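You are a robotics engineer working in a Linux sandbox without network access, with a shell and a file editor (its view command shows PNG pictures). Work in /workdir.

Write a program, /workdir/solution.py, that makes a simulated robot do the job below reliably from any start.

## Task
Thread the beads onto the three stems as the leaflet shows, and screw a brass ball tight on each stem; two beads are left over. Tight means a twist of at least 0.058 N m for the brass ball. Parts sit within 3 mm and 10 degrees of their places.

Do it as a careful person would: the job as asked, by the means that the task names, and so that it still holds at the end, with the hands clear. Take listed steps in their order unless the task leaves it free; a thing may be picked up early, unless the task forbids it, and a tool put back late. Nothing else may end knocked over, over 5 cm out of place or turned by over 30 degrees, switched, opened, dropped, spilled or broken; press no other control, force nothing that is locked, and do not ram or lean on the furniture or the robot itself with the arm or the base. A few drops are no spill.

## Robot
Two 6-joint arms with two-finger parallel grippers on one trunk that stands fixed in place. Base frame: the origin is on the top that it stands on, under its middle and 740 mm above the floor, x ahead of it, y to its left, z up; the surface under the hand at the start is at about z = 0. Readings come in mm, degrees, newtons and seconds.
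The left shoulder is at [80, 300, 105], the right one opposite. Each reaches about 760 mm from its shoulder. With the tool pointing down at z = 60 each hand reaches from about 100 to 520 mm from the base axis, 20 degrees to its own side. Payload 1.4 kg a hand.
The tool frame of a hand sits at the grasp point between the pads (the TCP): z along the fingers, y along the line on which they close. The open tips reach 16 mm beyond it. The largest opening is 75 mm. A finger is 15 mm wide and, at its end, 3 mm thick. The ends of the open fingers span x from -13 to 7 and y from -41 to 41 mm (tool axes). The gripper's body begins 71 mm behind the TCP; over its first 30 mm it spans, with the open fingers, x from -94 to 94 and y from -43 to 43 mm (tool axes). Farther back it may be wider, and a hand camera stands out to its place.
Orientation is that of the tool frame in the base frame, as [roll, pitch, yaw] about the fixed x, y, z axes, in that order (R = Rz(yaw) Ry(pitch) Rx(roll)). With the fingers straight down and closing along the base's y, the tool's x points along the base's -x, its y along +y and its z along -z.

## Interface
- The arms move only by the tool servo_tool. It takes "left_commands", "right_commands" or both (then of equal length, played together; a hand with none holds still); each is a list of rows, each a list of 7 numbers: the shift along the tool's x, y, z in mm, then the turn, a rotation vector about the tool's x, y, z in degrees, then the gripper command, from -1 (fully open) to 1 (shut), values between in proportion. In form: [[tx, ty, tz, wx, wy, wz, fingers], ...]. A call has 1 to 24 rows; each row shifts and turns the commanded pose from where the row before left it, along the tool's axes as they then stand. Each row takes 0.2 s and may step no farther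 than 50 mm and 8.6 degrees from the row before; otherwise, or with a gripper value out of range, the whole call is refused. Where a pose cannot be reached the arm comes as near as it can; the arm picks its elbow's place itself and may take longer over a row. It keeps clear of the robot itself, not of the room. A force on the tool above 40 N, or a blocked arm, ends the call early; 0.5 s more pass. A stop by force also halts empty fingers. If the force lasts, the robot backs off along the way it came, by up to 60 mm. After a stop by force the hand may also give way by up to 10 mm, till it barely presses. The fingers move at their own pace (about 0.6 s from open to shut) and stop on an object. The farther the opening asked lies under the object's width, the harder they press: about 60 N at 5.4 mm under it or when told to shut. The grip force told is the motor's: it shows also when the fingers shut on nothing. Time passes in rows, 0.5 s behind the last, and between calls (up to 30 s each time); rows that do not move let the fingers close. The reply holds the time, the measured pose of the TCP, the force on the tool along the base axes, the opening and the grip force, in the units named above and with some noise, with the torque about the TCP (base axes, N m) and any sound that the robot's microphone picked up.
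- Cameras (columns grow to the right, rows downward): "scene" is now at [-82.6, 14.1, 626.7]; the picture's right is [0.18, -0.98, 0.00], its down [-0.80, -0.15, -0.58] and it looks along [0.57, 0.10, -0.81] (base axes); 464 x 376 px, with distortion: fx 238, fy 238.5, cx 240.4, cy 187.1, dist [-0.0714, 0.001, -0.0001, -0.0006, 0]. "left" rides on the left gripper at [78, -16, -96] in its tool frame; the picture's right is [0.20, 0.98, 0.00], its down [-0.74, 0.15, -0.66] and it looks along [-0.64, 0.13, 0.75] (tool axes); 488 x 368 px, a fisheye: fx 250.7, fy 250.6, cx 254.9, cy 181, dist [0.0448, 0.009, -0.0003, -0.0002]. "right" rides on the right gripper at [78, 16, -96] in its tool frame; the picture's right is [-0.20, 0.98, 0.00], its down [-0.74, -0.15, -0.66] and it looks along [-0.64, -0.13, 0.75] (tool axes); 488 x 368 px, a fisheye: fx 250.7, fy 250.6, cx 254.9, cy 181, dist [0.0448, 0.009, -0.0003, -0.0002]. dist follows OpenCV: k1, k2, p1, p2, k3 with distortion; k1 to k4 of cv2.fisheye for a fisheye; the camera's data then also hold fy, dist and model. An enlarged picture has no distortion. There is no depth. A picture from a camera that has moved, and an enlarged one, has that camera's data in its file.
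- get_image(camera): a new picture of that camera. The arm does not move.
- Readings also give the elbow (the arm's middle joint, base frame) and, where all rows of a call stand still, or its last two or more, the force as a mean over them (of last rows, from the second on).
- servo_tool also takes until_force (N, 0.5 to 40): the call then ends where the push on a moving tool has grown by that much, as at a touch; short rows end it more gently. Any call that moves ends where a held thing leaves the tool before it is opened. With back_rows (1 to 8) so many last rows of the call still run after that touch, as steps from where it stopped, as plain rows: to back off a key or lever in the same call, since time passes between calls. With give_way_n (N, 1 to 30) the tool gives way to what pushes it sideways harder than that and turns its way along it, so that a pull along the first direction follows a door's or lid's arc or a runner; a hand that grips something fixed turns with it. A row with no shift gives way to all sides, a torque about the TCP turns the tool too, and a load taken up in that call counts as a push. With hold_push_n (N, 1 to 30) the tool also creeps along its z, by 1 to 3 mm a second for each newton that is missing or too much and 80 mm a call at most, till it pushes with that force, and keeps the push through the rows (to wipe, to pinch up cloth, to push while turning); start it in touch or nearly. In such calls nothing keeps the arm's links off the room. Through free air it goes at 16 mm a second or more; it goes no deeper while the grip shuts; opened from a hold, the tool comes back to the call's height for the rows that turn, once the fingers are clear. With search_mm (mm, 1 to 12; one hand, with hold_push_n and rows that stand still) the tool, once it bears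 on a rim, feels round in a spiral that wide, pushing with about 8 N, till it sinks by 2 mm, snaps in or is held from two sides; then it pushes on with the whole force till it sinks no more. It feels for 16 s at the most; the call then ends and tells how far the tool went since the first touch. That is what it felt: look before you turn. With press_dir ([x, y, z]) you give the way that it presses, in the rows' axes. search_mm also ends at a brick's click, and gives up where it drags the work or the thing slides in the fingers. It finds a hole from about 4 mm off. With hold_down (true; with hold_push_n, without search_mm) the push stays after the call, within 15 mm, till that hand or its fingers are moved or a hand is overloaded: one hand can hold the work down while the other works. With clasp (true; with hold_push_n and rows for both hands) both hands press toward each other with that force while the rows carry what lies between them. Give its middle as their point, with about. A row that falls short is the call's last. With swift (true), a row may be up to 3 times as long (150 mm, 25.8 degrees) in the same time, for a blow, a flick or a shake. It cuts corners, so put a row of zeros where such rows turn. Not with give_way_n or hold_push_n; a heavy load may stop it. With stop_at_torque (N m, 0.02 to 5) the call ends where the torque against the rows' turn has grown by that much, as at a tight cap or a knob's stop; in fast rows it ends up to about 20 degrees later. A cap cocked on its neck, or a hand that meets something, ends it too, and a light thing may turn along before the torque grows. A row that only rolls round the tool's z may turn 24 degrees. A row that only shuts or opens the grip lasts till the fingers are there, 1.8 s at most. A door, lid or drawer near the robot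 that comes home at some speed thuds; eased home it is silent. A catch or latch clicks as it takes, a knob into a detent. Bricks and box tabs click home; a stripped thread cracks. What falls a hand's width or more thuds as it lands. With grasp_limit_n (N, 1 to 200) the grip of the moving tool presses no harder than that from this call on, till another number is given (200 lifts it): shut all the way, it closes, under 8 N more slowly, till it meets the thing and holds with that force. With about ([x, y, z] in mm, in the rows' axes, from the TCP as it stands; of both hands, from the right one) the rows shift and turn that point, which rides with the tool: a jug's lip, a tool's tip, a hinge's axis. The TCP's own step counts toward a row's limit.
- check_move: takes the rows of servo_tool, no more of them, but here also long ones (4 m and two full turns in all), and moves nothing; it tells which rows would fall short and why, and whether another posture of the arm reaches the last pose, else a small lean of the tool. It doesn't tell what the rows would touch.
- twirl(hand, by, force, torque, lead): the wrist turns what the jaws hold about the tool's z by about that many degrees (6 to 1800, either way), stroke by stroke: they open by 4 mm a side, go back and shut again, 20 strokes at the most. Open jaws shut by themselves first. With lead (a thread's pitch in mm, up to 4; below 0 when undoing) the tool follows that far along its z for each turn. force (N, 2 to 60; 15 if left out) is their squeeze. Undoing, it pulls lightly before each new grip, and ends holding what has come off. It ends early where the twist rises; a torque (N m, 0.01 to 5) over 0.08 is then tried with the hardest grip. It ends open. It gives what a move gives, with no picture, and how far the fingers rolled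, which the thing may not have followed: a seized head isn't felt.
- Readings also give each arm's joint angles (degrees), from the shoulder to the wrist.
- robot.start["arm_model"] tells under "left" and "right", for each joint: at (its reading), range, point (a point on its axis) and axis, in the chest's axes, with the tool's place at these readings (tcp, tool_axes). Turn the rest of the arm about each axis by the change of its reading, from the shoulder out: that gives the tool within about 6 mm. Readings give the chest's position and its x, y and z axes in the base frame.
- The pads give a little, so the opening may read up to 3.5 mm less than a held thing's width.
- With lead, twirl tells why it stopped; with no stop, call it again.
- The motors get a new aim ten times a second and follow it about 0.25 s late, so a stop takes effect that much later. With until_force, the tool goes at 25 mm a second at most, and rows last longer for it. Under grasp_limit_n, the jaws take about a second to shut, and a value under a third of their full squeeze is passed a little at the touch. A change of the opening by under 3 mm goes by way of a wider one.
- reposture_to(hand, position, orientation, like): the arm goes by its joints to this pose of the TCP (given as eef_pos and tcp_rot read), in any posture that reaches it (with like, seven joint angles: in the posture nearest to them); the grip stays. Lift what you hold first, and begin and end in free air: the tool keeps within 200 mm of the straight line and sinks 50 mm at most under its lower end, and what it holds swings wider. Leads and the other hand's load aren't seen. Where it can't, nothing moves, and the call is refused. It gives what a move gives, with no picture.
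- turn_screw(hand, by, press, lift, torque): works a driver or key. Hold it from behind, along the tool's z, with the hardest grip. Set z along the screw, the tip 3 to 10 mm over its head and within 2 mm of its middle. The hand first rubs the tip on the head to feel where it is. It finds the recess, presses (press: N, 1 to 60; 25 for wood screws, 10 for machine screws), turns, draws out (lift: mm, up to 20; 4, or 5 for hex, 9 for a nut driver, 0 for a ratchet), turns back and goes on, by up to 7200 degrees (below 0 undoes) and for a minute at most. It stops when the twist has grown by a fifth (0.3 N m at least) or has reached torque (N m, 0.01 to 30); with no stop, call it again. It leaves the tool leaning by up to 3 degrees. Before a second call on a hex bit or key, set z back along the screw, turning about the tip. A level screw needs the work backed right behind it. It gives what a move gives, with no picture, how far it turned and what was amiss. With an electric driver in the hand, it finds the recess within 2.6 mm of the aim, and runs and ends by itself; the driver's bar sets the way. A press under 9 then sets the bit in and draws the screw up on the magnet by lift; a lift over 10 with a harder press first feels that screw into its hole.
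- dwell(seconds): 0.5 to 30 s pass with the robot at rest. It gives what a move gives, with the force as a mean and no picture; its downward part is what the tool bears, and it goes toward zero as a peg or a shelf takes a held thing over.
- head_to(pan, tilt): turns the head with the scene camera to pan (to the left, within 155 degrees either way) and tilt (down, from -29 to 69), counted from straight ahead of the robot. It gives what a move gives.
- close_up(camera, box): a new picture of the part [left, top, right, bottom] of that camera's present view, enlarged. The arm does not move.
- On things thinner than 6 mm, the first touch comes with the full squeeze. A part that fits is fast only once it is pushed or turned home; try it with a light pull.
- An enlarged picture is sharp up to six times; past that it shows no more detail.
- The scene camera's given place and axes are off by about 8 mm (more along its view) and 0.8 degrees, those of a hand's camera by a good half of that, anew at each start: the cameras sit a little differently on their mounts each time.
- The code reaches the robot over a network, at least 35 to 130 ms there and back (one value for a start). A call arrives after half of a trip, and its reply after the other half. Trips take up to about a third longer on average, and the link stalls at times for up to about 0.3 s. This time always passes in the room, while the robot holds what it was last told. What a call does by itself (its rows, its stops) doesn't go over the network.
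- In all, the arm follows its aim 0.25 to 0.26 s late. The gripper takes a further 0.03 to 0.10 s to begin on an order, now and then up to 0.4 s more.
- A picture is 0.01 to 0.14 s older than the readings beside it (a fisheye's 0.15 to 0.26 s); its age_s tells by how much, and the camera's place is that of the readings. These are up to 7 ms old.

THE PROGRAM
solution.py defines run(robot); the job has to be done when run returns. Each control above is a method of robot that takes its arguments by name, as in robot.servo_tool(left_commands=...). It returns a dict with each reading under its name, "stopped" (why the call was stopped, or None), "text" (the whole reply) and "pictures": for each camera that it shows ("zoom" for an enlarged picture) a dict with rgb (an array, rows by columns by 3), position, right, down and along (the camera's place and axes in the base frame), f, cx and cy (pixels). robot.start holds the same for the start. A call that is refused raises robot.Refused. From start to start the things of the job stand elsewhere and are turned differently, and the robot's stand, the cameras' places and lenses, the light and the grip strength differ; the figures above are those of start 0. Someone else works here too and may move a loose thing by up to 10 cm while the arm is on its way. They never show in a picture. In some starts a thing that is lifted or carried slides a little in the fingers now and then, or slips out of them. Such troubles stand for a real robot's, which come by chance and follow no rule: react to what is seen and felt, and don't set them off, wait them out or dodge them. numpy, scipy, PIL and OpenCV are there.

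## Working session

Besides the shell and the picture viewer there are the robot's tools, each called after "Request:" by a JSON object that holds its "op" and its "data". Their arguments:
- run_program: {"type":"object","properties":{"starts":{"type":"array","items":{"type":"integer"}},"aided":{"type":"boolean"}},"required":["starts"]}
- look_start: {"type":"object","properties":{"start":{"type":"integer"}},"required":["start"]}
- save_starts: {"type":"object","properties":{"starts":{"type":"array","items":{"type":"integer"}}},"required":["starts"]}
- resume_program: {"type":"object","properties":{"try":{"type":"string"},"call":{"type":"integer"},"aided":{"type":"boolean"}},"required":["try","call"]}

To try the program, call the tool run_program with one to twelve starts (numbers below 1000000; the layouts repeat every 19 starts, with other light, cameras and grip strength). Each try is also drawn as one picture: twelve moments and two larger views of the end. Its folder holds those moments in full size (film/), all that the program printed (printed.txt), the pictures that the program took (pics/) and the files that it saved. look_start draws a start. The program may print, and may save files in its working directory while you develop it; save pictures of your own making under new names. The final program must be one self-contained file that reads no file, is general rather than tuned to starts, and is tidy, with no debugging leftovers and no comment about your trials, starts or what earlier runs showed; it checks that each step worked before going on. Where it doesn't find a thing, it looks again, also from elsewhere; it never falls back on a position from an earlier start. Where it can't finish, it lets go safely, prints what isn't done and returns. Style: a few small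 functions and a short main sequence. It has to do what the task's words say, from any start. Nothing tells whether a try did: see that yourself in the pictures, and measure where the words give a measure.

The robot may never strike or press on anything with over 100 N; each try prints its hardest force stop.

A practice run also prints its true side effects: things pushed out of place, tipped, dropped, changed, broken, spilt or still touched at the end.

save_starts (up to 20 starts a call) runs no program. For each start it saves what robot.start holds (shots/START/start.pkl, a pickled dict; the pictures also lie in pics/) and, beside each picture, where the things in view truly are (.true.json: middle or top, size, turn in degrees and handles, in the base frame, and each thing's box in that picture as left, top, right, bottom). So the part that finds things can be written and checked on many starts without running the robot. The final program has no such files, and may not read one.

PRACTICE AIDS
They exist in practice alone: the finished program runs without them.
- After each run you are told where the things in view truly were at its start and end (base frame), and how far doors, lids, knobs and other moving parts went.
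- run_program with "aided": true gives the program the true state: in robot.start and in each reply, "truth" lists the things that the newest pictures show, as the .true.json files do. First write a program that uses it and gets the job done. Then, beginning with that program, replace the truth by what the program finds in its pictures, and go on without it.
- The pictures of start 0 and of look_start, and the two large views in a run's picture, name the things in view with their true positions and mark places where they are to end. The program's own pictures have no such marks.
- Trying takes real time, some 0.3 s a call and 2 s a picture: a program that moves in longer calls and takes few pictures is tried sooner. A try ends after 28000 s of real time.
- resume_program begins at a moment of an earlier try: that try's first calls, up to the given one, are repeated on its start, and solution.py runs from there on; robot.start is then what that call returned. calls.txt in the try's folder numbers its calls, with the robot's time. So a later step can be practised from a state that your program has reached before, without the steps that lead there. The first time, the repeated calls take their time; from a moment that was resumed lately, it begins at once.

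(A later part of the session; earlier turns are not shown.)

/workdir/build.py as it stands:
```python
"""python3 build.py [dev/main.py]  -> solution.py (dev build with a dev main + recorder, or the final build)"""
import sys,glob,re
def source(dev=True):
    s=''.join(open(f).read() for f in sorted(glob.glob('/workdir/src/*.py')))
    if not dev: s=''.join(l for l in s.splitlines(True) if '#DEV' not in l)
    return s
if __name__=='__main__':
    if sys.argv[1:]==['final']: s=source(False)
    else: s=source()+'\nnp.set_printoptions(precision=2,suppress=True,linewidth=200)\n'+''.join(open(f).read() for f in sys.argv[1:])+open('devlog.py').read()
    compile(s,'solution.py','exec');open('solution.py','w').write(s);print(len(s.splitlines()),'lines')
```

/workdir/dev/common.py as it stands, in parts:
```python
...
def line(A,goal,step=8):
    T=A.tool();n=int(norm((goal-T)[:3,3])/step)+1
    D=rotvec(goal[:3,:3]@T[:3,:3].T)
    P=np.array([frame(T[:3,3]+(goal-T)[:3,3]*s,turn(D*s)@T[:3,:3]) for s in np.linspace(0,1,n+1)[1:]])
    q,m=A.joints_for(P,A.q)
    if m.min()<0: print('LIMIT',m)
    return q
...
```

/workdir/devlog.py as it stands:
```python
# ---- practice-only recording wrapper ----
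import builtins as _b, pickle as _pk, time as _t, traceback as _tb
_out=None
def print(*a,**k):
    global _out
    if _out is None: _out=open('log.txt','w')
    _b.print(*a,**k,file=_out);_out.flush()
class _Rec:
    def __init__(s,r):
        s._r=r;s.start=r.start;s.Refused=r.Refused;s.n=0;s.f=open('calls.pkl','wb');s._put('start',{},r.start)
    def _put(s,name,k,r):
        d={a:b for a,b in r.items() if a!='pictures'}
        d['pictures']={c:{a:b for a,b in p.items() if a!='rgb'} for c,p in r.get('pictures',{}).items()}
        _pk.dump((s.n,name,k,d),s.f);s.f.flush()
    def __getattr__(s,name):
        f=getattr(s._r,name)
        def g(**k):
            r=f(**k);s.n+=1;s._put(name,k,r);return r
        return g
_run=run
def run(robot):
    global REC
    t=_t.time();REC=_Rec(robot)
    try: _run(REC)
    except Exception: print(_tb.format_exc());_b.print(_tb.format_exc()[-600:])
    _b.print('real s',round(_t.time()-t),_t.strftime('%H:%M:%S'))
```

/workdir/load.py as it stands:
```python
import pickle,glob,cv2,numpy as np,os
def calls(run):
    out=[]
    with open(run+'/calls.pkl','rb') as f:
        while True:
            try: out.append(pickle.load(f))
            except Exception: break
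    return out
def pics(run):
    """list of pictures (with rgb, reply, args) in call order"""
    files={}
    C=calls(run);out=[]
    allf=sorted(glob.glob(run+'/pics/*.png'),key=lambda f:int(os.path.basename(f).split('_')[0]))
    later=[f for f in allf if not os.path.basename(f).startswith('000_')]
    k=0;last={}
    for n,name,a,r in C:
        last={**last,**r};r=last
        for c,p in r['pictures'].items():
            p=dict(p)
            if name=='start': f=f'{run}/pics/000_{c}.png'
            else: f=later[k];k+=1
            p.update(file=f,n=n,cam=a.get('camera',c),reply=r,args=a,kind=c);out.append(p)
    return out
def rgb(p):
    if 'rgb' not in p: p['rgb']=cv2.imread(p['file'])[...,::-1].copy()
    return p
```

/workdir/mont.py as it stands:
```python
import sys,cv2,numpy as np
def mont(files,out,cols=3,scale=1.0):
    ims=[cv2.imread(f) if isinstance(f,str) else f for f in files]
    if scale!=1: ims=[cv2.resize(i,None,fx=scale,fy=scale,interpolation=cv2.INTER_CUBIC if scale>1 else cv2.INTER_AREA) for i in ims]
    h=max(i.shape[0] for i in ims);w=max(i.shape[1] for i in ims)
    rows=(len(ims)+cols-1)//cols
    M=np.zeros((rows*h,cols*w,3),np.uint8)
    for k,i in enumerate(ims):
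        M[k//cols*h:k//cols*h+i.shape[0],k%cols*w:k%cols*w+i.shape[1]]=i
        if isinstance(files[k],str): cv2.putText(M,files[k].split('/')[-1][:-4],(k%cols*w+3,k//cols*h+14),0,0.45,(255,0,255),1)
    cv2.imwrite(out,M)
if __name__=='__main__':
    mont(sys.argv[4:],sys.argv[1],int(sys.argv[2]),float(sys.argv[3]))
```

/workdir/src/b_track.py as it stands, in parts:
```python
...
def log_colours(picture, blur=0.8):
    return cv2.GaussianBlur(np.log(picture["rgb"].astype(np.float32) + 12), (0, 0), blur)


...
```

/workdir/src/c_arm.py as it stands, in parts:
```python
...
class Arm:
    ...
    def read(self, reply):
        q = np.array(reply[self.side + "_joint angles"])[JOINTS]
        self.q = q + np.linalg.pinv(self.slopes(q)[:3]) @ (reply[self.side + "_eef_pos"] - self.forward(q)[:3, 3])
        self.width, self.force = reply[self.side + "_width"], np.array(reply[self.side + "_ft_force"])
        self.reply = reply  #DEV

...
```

Request:
{"op": "run_program", "data": {"starts": [39,41,49,52,50,43], "aided": true}}

```text
start 39: the program ran to its end; ended at 62 s after 66 calls; force stops 0; side effects: none; picture: runs/015_start39/film.png
truly, at the start (base frame, mm): orange disc bead middle [255.0, 245.0, 18.0], turned -90.0 degrees; teal round bead middle [206.0, 8.0, 9.0], turned 123.0 degrees; yellow barrel bead middle [368.0, -184.0, 25.0], turned -73.0 degrees; white round bead middle [361.0, -135.0, 21.0], turned -90.0 degrees; red double-cone bead middle [308.0, 190.0, 22.0], turned -90.0 degrees; blue barrel bead middle [308.0, -80.0, 25.0], turned -90.0 degrees; white cube bead middle [314.0, 367.0, 8.0], turned -169.0 degrees; red round bead middle [243.0, 384.0, 9.0], turned 101.0 degrees; teal barrel bead middle [233.0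, -130.0, 25.0], turned -11.0 degrees; yellow double-cone bead middle [389.0, 217.0, 22.0], turned 89.0 degrees; teal disc bead middle [308.0, -190.0, 18.0], turned -90.0 degrees; blue cube bead middle [286.0, 283.0, 20.0], turned -142.0 degrees; yellow round bead middle [308.0, -135.0, 21.0], turned -90.0 degrees; white disc bead middle [361.0, -80.0, 18.0], turned -90.0 degrees; orange round bead middle [388.0, 378.0, 9.0], turned 18.0 degrees; brass ball middle [254.0, 8.0, 25.0], turned -6.0 degrees
truly, at the end (base frame, mm): orange disc bead middle [255.0, 245.0, 18.0], turned -90.0 degrees; teal round bead middle [206.0, 8.0, 9.0], turned 123.0 degrees; yellow barrel bead middle [368.0, -184.0, 25.0], turned -73.0 degrees; white round bead middle [361.0, -135.0, 21.0], turned -90.0 degrees; red double-cone bead middle [308.0, 190.0, 22.0], turned -90.0 degrees; blue barrel bead middle [308.0, -80.0, 25.0], turned -90.0 degrees; white cube bead middle [314.0, 367.0, 8.0], turned -169.0 degrees; teal barrel bead middle [233.0, -130.0, 25.0], turned -11.0 degrees; yellow double-cone bead middle [389.0, 217.0, 22.0], turned 89.0 degrees; teal disc bead middle [308.0, -190.0, 18.0], turned -90.0 degrees; blue cube bead middle [286.0, 283.0, 20.0], turned -142.0 degrees; yellow round bead middle [308.0, -135.0, 21.0], turned -90.0 degrees; white disc bead middle [361.0, -80.0, 18.0], turned -90.0 degrees; orange round bead middle [388.0, 378.0, 9.0], turned 18.0 degrees; brass ball middle [254.0, 8.0, 25.0], turned -6.0 degrees; brass ball middle [476.0, 244.0, 25.0], turned -117.0 degrees
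real s 82 06:37:03

start 41: the program ran to its end; ended at 57 s after 62 calls; force stops 0; side effects: none; picture: runs/015_start41/film.png
truly, at the start (base frame, mm): orange disc bead middle [212.0, 166.0, 11.0], turned 13.0 degrees; teal round bead middle [234.0, 18.0, 21.0], turned -49.0 degrees; yellow barrel bead middle [412.0, -173.0, 25.0], turned 54.0 degrees; white round bead middle [356.0, -119.0, 21.0], turned 6.0 degrees; red double-cone bead middle [315.0, 199.0, 22.0], turned -139.0 degrees; blue barrel bead middle [308.0, -80.0, 25.0], turned -90.0 degrees; white cube bead middle [272.0, 331.0, 20.0], turned 116.0 degrees; red round bead middle [176.0, 309.0, 9.0], turned 123.0 degrees; teal barrel bead middle [209.0, -127.0, 13.0], turned 110.0 degrees; yellow double-cone bead middle [402.0, 278.0, 22.0], turned 0.0 degrees; teal disc bead middle [308.0, -190.0, 18.0], turned -90.0 degrees; blue cube bead middle [308.0, 245.0, 20.0], turned -90.0 degrees; yellow round bead middle [273.0, -119.0, 21.0], turned 115.0 degrees; white disc bead middle [392.0, -14.0, 18.0], turned -41.0 degrees; orange round bead middle [396.0, 357.0, 9.0], turned 53.0 degrees; brass ball middle [446.0, 156.0, 25.0], turned -120.0 degrees
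truly, at the end (base frame, mm): orange disc bead middle [212.0, 166.0, 11.0], turned 13.0 degrees; teal round bead middle [234.0, 18.0, 21.0], turned -49.0 degrees; yellow barrel bead middle [412.0, -173.0, 25.0], turned 54.0 degrees; white round bead middle [356.0, -119.0, 21.0], turned 6.0 degrees; red double-cone bead middle [315.0, 199.0, 22.0], turned -139.0 degrees; blue barrel bead middle [308.0, -80.0, 25.0], turned -90.0 degrees; white cube bead middle [272.0, 331.0, 20.0], turned 116.0 degrees; red round bead middle [176.0, 309.0, 9.0], turned 123.0 degrees; teal barrel bead middle [209.0, -127.0, 13.0], turned 110.0 degrees; yellow double-cone bead middle [402.0, 278.0, 22.0], turned 0.0 degrees; teal disc bead middle [308.0, -190.0, 18.0], turned -90.0 degrees; blue cube bead middle [308.0, 245.0, 20.0], turned -90.0 degrees; yellow round bead middle [273.0, -119.0, 21.0], turned 115.0 degrees; white disc bead middle [392.0, -14.0, 18.0], turned -41.0 degrees; orange round bead middle [339.0, 379.0, 9.0], turned 51.0 degrees; brass ball middle [446.0, 156.0, 25.0], turned -120.0 degrees
real s 75 06:36:56

start 49: the program ran to its end; ended at 65 s after 62 calls; force stops 0; side effects: none; picture: runs/015_start49/film.png
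truly, at the start (base frame, mm): orange disc bead middle [212.0, 96.0, 11.0], turned -68.0 degrees; teal round bead middle [230.0, -221.0, 21.0], turned -180.0 degrees; yellow barrel bead middle [405.0, -400.0, 8.0], turned -176.0 degrees; white round bead middle [439.0, -316.0, 21.0], turned -38.0 degrees; red double-cone bead middle [308.0, 40.0, 22.0], turned -90.0 degrees; blue barrel bead middle [308.0, -230.0, 25.0], turned -90.0 degrees; white cube bead middle [308.0, 150.0, 20.0], turned -90.0 degrees; red round bead middle [275.0, 192.0, 21.0], turned -49.0 degrees; teal barrel bead middle [255.0, -285.0, 25.0], turned -90.0 degrees; yellow double-cone bead middle [432.0, 87.0, 22.0], turned -92.0 degrees; teal disc bead middle [282.0, -398.0, 6.0], turned -75.0 degrees; blue cube bead middle [334.0, 103.0, 20.0], turned -94.0 degrees; yellow round bead middle [340.0, -291.0, 21.0], turned 156.0 degrees; white disc bead middle [420.0, -257.0, 18.0], turned 2.0 degrees; orange round bead middle [404.0, 141.0, 21.0], turned 60.0 degrees; brass ball middle [208.0, -97.0, 13.0], turned -152.0 degrees
truly, at the end (base frame, mm): orange disc bead middle [212.0, 96.0, 11.0], turned -68.0 degrees; teal round bead middle [230.0, -221.0, 21.0], turned -180.0 degrees; yellow barrel bead middle [405.0, -400.0, 8.0], turned -176.0 degrees; white round bead middle [439.0, -316.0, 21.0], turned -38.0 degrees; red double-cone bead middle [308.0, 40.0, 22.0], turned -90.0 degrees; blue barrel bead middle [308.0, -230.0, 25.0], turned -90.0 degrees; white cube bead middle [308.0, 150.0, 20.0], turned -90.0 degrees; red round bead middle [275.0, 192.0, 21.0], turned -49.0 degrees; teal barrel bead middle [255.0, -285.0, 25.0], turned -90.0 degrees; yellow double-cone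 bead middle [432.0, 87.0, 22.0], turned -92.0 degrees; teal disc bead middle [282.0, -398.0, 6.0], turned -75.0 degrees; blue cube bead middle [334.0, 103.0, 20.0], turned -94.0 degrees; yellow round bead middle [340.0, -291.0, 21.0], turned 156.0 degrees; white disc bead middle [420.0, -257.0, 18.0], turned 2.0 degrees; orange round bead middle [404.0, 141.0, 21.0], turned 60.0 degrees; brass ball middle [208.0, -97.0, 13.0], turned -152.0 degrees
real s 84 06:37:02

start 52: the program ran to its end; ended at 63 s after 60 calls; force stops 0; side effects: none; picture: runs/015_start52/film.png
truly, at the start (base frame, mm): orange disc bead middle [255.0, 45.0, 18.0], turned -90.0 degrees; teal round bead middle [189.0, -291.0, 10.0], turned 136.0 degrees; yellow barrel bead middle [410.0, -443.0, 13.0], turned -121.0 degrees; white round bead middle [416.0, -344.0, 21.0], turned -3.0 degrees; red double-cone bead middle [308.0, -10.0, 22.0], turned -90.0 degrees; blue barrel bead middle [308.0, -280.0, 25.0], turned -90.0 degrees; white cube bead middle [308.0, 100.0, 20.0], turned -90.0 degrees; red round bead middle [255.0, 100.0, 21.0], turned -90.0 degrees; teal barrel bead middle [194.0, -342.0, 8.0], turned 87.0 degrees; yellow double-cone bead middle [468.0, 48.0, 22.0], turned 130.0 degrees; teal disc bead middle [272.0, -430.0, 18.0], turned -106.0 degrees; blue cube bead middle [308.0, 45.0, 20.0], turned -90.0 degrees; yellow round bead middle [308.0, -335.0, 21.0], turned -90.0 degrees; white disc bead middle [416.0, -256.0, 18.0], turned -166.0 degrees; orange round bead middle [346.0, 218.0, 9.0], turned 25.0 degrees; brass ball middle [393.0, 95.0, 25.0], turned 18.0 degrees
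truly, at the end (base frame, mm): orange disc bead middle [255.0, 45.0, 18.0], turned -90.0 degrees; teal round bead middle [189.0, -291.0, 10.0], turned 136.0 degrees; yellow barrel bead middle [410.0, -443.0, 13.0], turned -121.0 degrees; white round bead middle [416.0, -344.0, 21.0], turned -3.0 degrees; red double-cone bead middle [308.0, -10.0, 22.0], turned -90.0 degrees; blue barrel bead middle [308.0, -280.0, 25.0], turned -90.0 degrees; white cube bead middle [308.0, 100.0, 20.0], turned -90.0 degrees; red round bead middle [255.0, 100.0, 21.0], turned -90.0 degrees; teal barrel bead middle [194.0, -342.0, 8.0], turned 87.0 degrees; yellow double-cone bead middle [468.0, 48.0, 22.0], turned 130.0 degrees; teal disc bead middle [272.0, -430.0, 18.0], turned -106.0 degrees; blue cube bead middle [308.0, 45.0, 20.0], turned -90.0 degrees; yellow round bead middle [308.0, -335.0, 21.0], turned -90.0 degrees; white disc bead middle [416.0, -256.0, 18.0], turned -166.0 degrees; orange round bead middle [346.0, 218.0, 9.0], turned 25.0 degrees; brass ball middle [393.0, 95.0, 25.0], turned 18.0 degrees
real s 74 06:37:15

start 50: the program ran to its end; ended at 51 s after 56 calls; force stops 0; side effects: none; picture: runs/015_start50/film.png
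truly, at the start (base frame, mm): orange disc bead middle [266.0, 162.0, 18.0], turned -121.0 degrees; teal round bead middle [200.0, -137.0, 10.0], turned 64.0 degrees; yellow barrel bead middle [430.0, -265.0, 25.0], turned -25.0 degrees; white round bead middle [412.0, -231.0, 21.0], turned 177.0 degrees; red double-cone bead middle [291.0, 75.0, 22.0], turned -173.0 degrees; blue barrel bead middle [345.0, -181.0, 25.0], turned 94.0 degrees; white cube bead middle [308.0, 200.0, 20.0], turned -90.0 degrees; red round bead middle [206.0, 233.0, 9.0], turned 48.0 degrees; teal barrel bead middle [255.0, -235.0, 25.0], turned -90.0 degrees; yellow double-cone bead middle [361.0, 145.0, 22.0], turned -90.0 degrees; teal disc bead middle [308.0, -290.0, 18.0], turned -90.0 degrees; blue cube bead middle [308.0, 145.0, 20.0], turned -90.0 degrees; yellow round bead middle [305.0, -218.0, 21.0], turned -91.0 degrees; white disc bead middle [414.0, -108.0, 18.0], turned 175.0 degrees; orange round bead middle [410.0, 287.0, 9.0], turned -34.0 degrees; brass ball middle [390.0, -21.0, 25.0], turned 25.0 degrees
truly, at the end (base frame, mm): orange disc bead middle [266.0, 162.0, 18.0], turned -121.0 degrees; teal round bead middle [200.0, -137.0, 10.0], turned 64.0 degrees; yellow barrel bead middle [430.0, -265.0, 25.0], turned -25.0 degrees; white round bead middle [412.0, -231.0, 21.0], turned 177.0 degrees; red double-cone bead middle [291.0, 75.0, 22.0], turned -173.0 degrees; blue barrel bead middle [345.0, -181.0, 25.0], turned 94.0 degrees; white cube bead middle [308.0, 200.0, 20.0], turned -90.0 degrees; red round bead middle [206.0, 233.0, 9.0], turned 48.0 degrees; teal barrel bead middle [255.0, -235.0, 25.0], turned -90.0 degrees; yellow double-cone bead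 middle [361.0, 145.0, 22.0], turned -90.0 degrees; teal disc bead middle [308.0, -290.0, 18.0], turned -90.0 degrees; blue cube bead middle [308.0, 145.0, 20.0], turned -90.0 degrees; yellow round bead middle [305.0, -218.0, 21.0], turned -91.0 degrees; white disc bead middle [414.0, -108.0, 18.0], turned 175.0 degrees; orange round bead middle [410.0, 287.0, 9.0], turned -34.0 degrees; brass ball middle [390.0, -21.0, 25.0], turned 25.0 degrees
real s 69 06:36:50

start 43: the program ran to its end; ended at 49 s after 54 calls; force stops 0; side effects: none; picture: runs/015_start43/film.png
truly, at the start (base frame, mm): orange disc bead middle [180.0, 201.0, 18.0], turned 87.0 degrees; teal round bead middle [183.0, -147.0, 21.0], turned -6.0 degrees; yellow barrel bead middle [329.0, -287.0, 25.0], turned 38.0 degrees; white round bead middle [311.0, -235.0, 21.0], turned -90.0 degrees; red double-cone bead middle [235.0, 134.0, 22.0], turned 92.0 degrees; blue barrel bead middle [258.0, -180.0, 25.0], turned -90.0 degrees; white cube bead middle [236.0, 266.0, 8.0], turned 153.0 degrees; red round bead middle [119.0, 230.0, 9.0], turned 118.0 degrees; teal barrel bead middle [111.0, -234.0, 13.0], turned -61.0 degrees; yellow double-cone bead middle [313.0, 224.0, 22.0], turned 118.0 degrees; teal disc bead middle [261.0, -308.0, 18.0], turned -78.0 degrees; blue cube bead middle [266.0, 173.0, 20.0], turned 27.0 degrees; yellow round bead middle [271.0, -216.0, 21.0], turned 92.0 degrees; white disc bead middle [311.0, -180.0, 18.0], turned -90.0 degrees; orange round bead middle [293.0, 296.0, 9.0], turned 162.0 degrees; brass ball middle [418.0, 6.0, 25.0], turned 18.0 degrees
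truly, at the end (base frame, mm): orange disc bead middle [180.0, 201.0, 18.0], turned 87.0 degrees; teal round bead middle [183.0, -147.0, 21.0], turned -6.0 degrees; yellow barrel bead middle [329.0, -287.0, 25.0], turned 38.0 degrees; white round bead middle [311.0, -235.0, 21.0], turned -90.0 degrees; red double-cone bead middle [235.0, 134.0, 22.0], turned 92.0 degrees; blue barrel bead middle [258.0, -180.0, 25.0], turned -90.0 degrees; white cube bead middle [236.0, 266.0, 8.0], turned 153.0 degrees; red round bead middle [119.0, 230.0, 9.0], turned 118.0 degrees; teal barrel bead middle [111.0, -234.0, 13.0], turned -61.0 degrees; yellow double-cone bead middle [313.0, 224.0, 22.0], turned 118.0 degrees; teal disc bead middle [261.0, -308.0, 18.0], turned -78.0 degrees; blue cube bead middle [266.0, 173.0, 20.0], turned 27.0 degrees; yellow round bead middle [271.0, -216.0, 21.0], turned 92.0 degrees; white disc bead middle [311.0, -180.0, 18.0], turned -90.0 degrees; orange round bead middle [293.0, 296.0, 9.0], turned 162.0 degrees; brass ball middle [418.0, 6.0, 25.0], turned 18.0 degrees
real s 65 06:37:09
```

```bash
cd /workdir; python3 - <<'E'
from load import *
from mont import mont
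V=[]
for run in sorted(glob.glob('runs/015*')):
    P=[p for p in pics(run) if p['kind']=='zoom' and p['cam']!='scene'][2:]
    for p in P:
        im=cv2.imread(p['file']);V.append(im[94:394,94:394])
print(len(V));mont(V,'v/a.png',12,0.47)
E
```

```text
89
```

View /workdir/v/a.png

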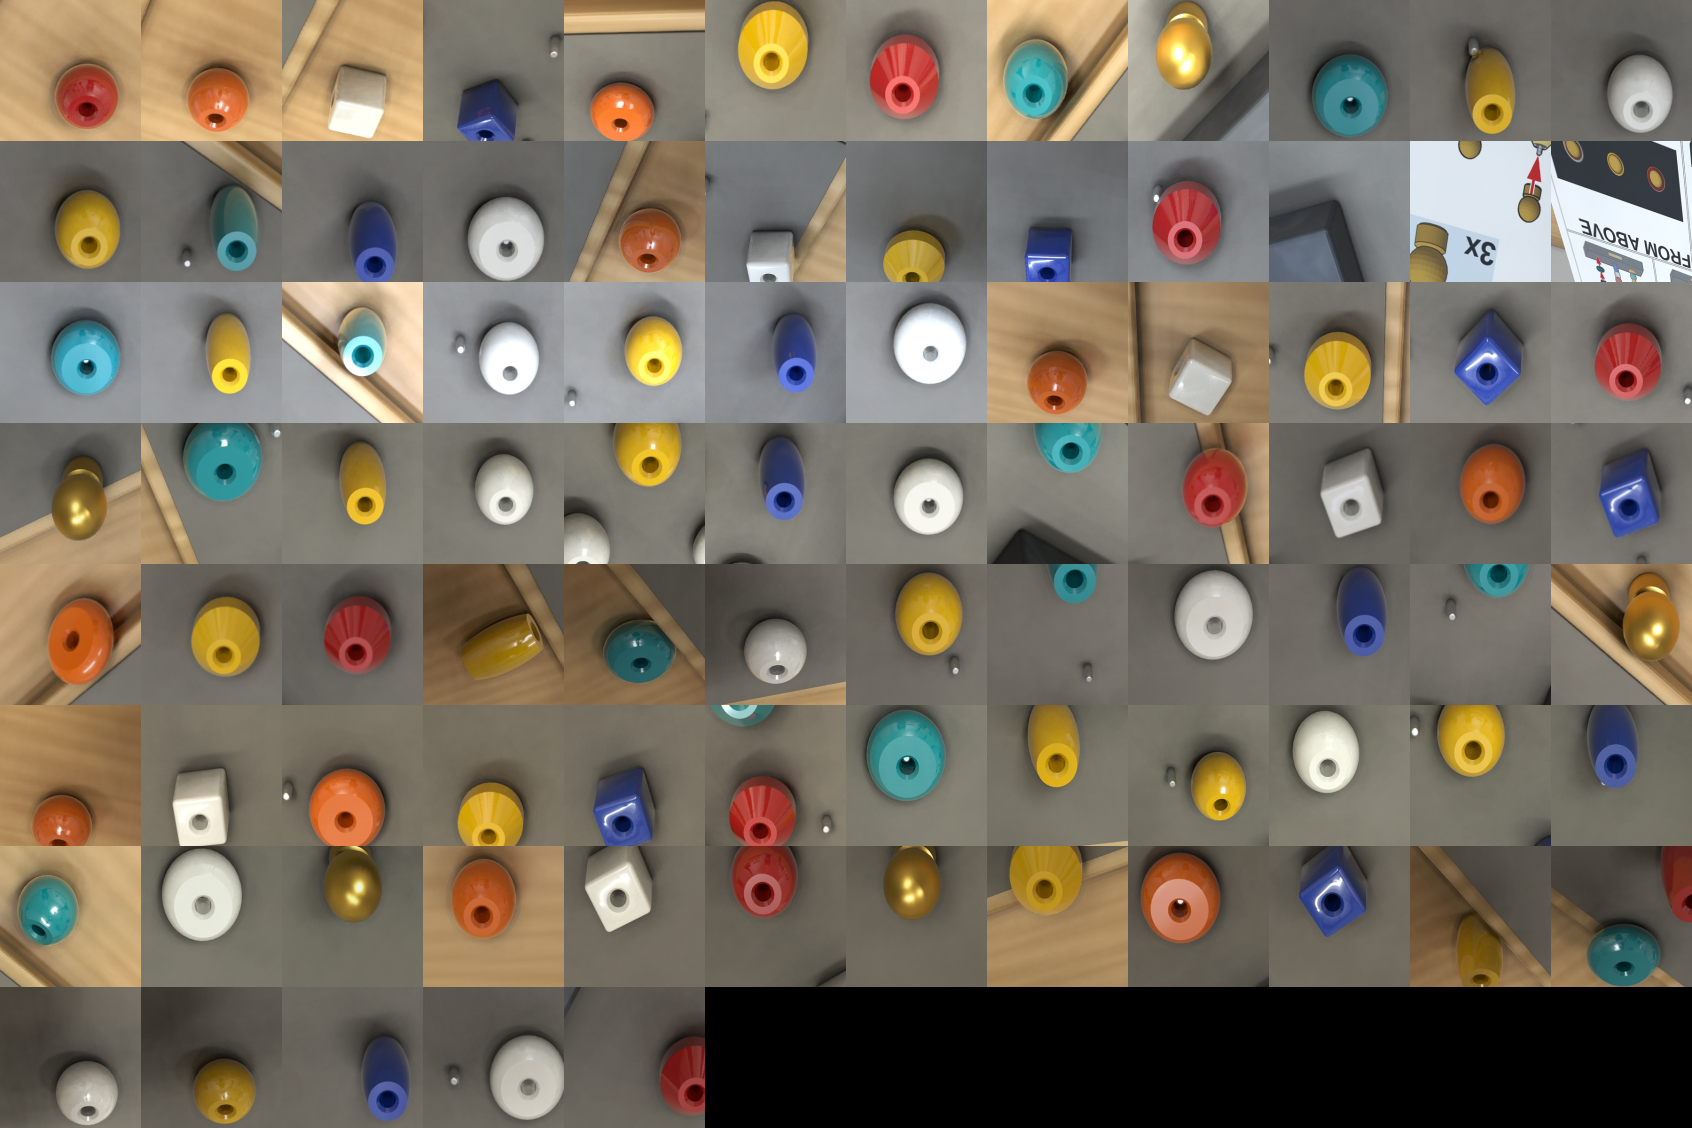

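```bash
cd /workdir; cat > data.py <<'E'
from load import *
from mont import mont
import build,time,sys
exec(build.source());np.set_printoptions(precision=2,suppress=True,linewidth=200)
def looks():
    out=[]
    for run in sorted(glob.glob('runs/015*')):
        T=[eval(l) for l in open(run+'/log.txt') if l.startswith('{')]
        P=[p for p in pics(run) if p['kind']=='zoom' and p['cam']!='scene'][2:]
        out+=[(rgb(p),t) for p,t in zip(P,T)]
    return out
def tiles(run): return [rgb(p) for p in pics(run) if p['kind']=='zoom' and p['cam']=='scene']
E
cat > t_x.py <<'E'
exec(open('data.py').read())
def plot(pictures):
    im=np.full((800,800,3),255,np.uint8)
    for k in np.arange(-2,2.1,.5):
        c=int(400+k*200);cv2.line(im,(c,0),(c,800),(220,220,220));cv2.line(im,(0,c),(800,c),(220,220,220))
    for c in pictures:
        L=np.log(c.astype(float)+12);u=L[:,0]-L[:,1];v=L[:,2]-L[:,1]
        im[np.clip(400-v*200,0,799).astype(int),np.clip(400+u*200,0,799).astype(int)]=c[:,::-1]
    return im
a=plot([cv2.resize(p['rgb'],None,fx=.2,fy=.2,interpolation=cv2.INTER_AREA).reshape(-1,3) for p,t in looks()])
b=plot([cv2.blur(p['rgb'],(3,3)).reshape(-1,3) for r in glob.glob('runs/015*')+glob.glob('runs/007*') for p in tiles(r)[1:3]])
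mont([a,b],'v/a.png',2)
E
python3 t_x.py
```

```text
(no output)
```

View /workdir/v/a.png

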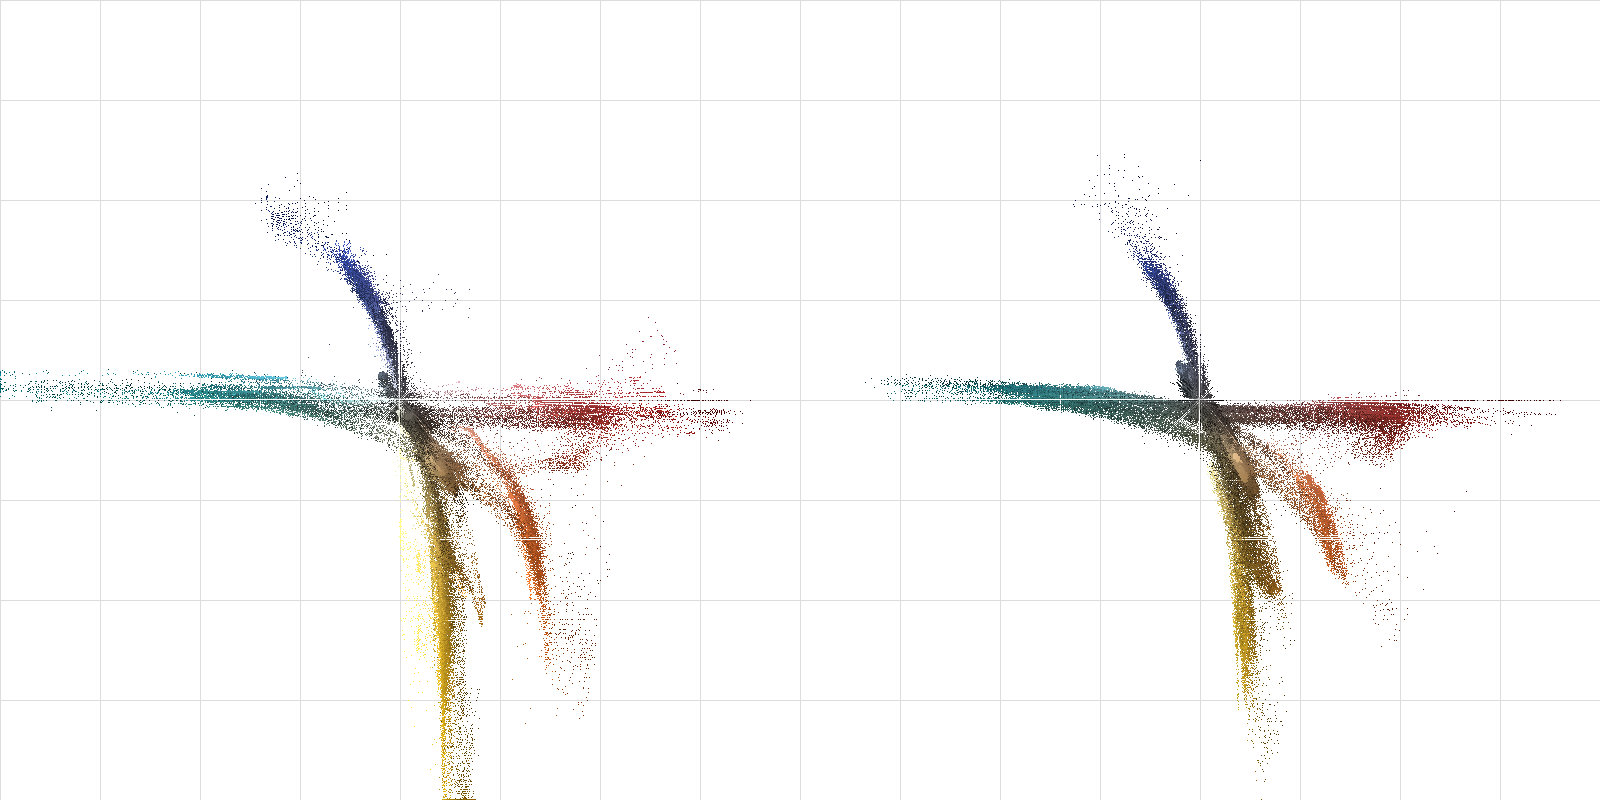

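```bash
cd /workdir; cat > t_mask.py <<'E'
exec(open('data.py').read())
def colour_masks(picture, scale):
    red, green, blue = np.moveaxis(log_colours(picture, max(0.7, 0.25*scale)), -1, 0)
    u, v = red - green, blue - green
    disc = cv2.getStructuringElement(cv2.MORPH_ELLIPSE, (int(30 * scale) | 1,) * 2)
    rise = cv2.morphologyEx(blue, cv2.MORPH_TOPHAT, disc)
    warm = u > 0.42 - 0.1 * np.minimum(v + 0.5, 0)
    return {"blue": v > 0.3, "teal": (u < -0.2) & (v <= 0.3), "red": warm & (v > -0.45 * u), "orange": warm & (v <= -0.45 * u),
            "yellow": ~warm & (v < -0.6), "white": (rise > 0.3) & (np.hypot(u, v + 0.05) < 0.25)}
COL=dict(blue=(255,0,0),teal=(200,200,0),red=(0,0,255),orange=(0,128,255),yellow=(0,255,255),white=(255,255,255))
def paint(p,s):
    im=p['rgb'][...,::-1]//3
    for c,m in colour_masks(p,s).items(): im[m]=COL[c]
    return im
t=time.time();V=[paint(p,p['f']/210)[44:444,44:444] for p,t_ in looks()];print(time.time()-t)
mont(V,'v/a.png',12,0.35)
V=[paint(p,p['f']/750) for r in sorted(glob.glob('runs/015*')) for p in [tiles(r)[i] for i in (0,1,4,5)]]
mont(V,'v/b.png',4,0.8)
E
python3 t_mask.py
```

```text
57.22110056877136
```

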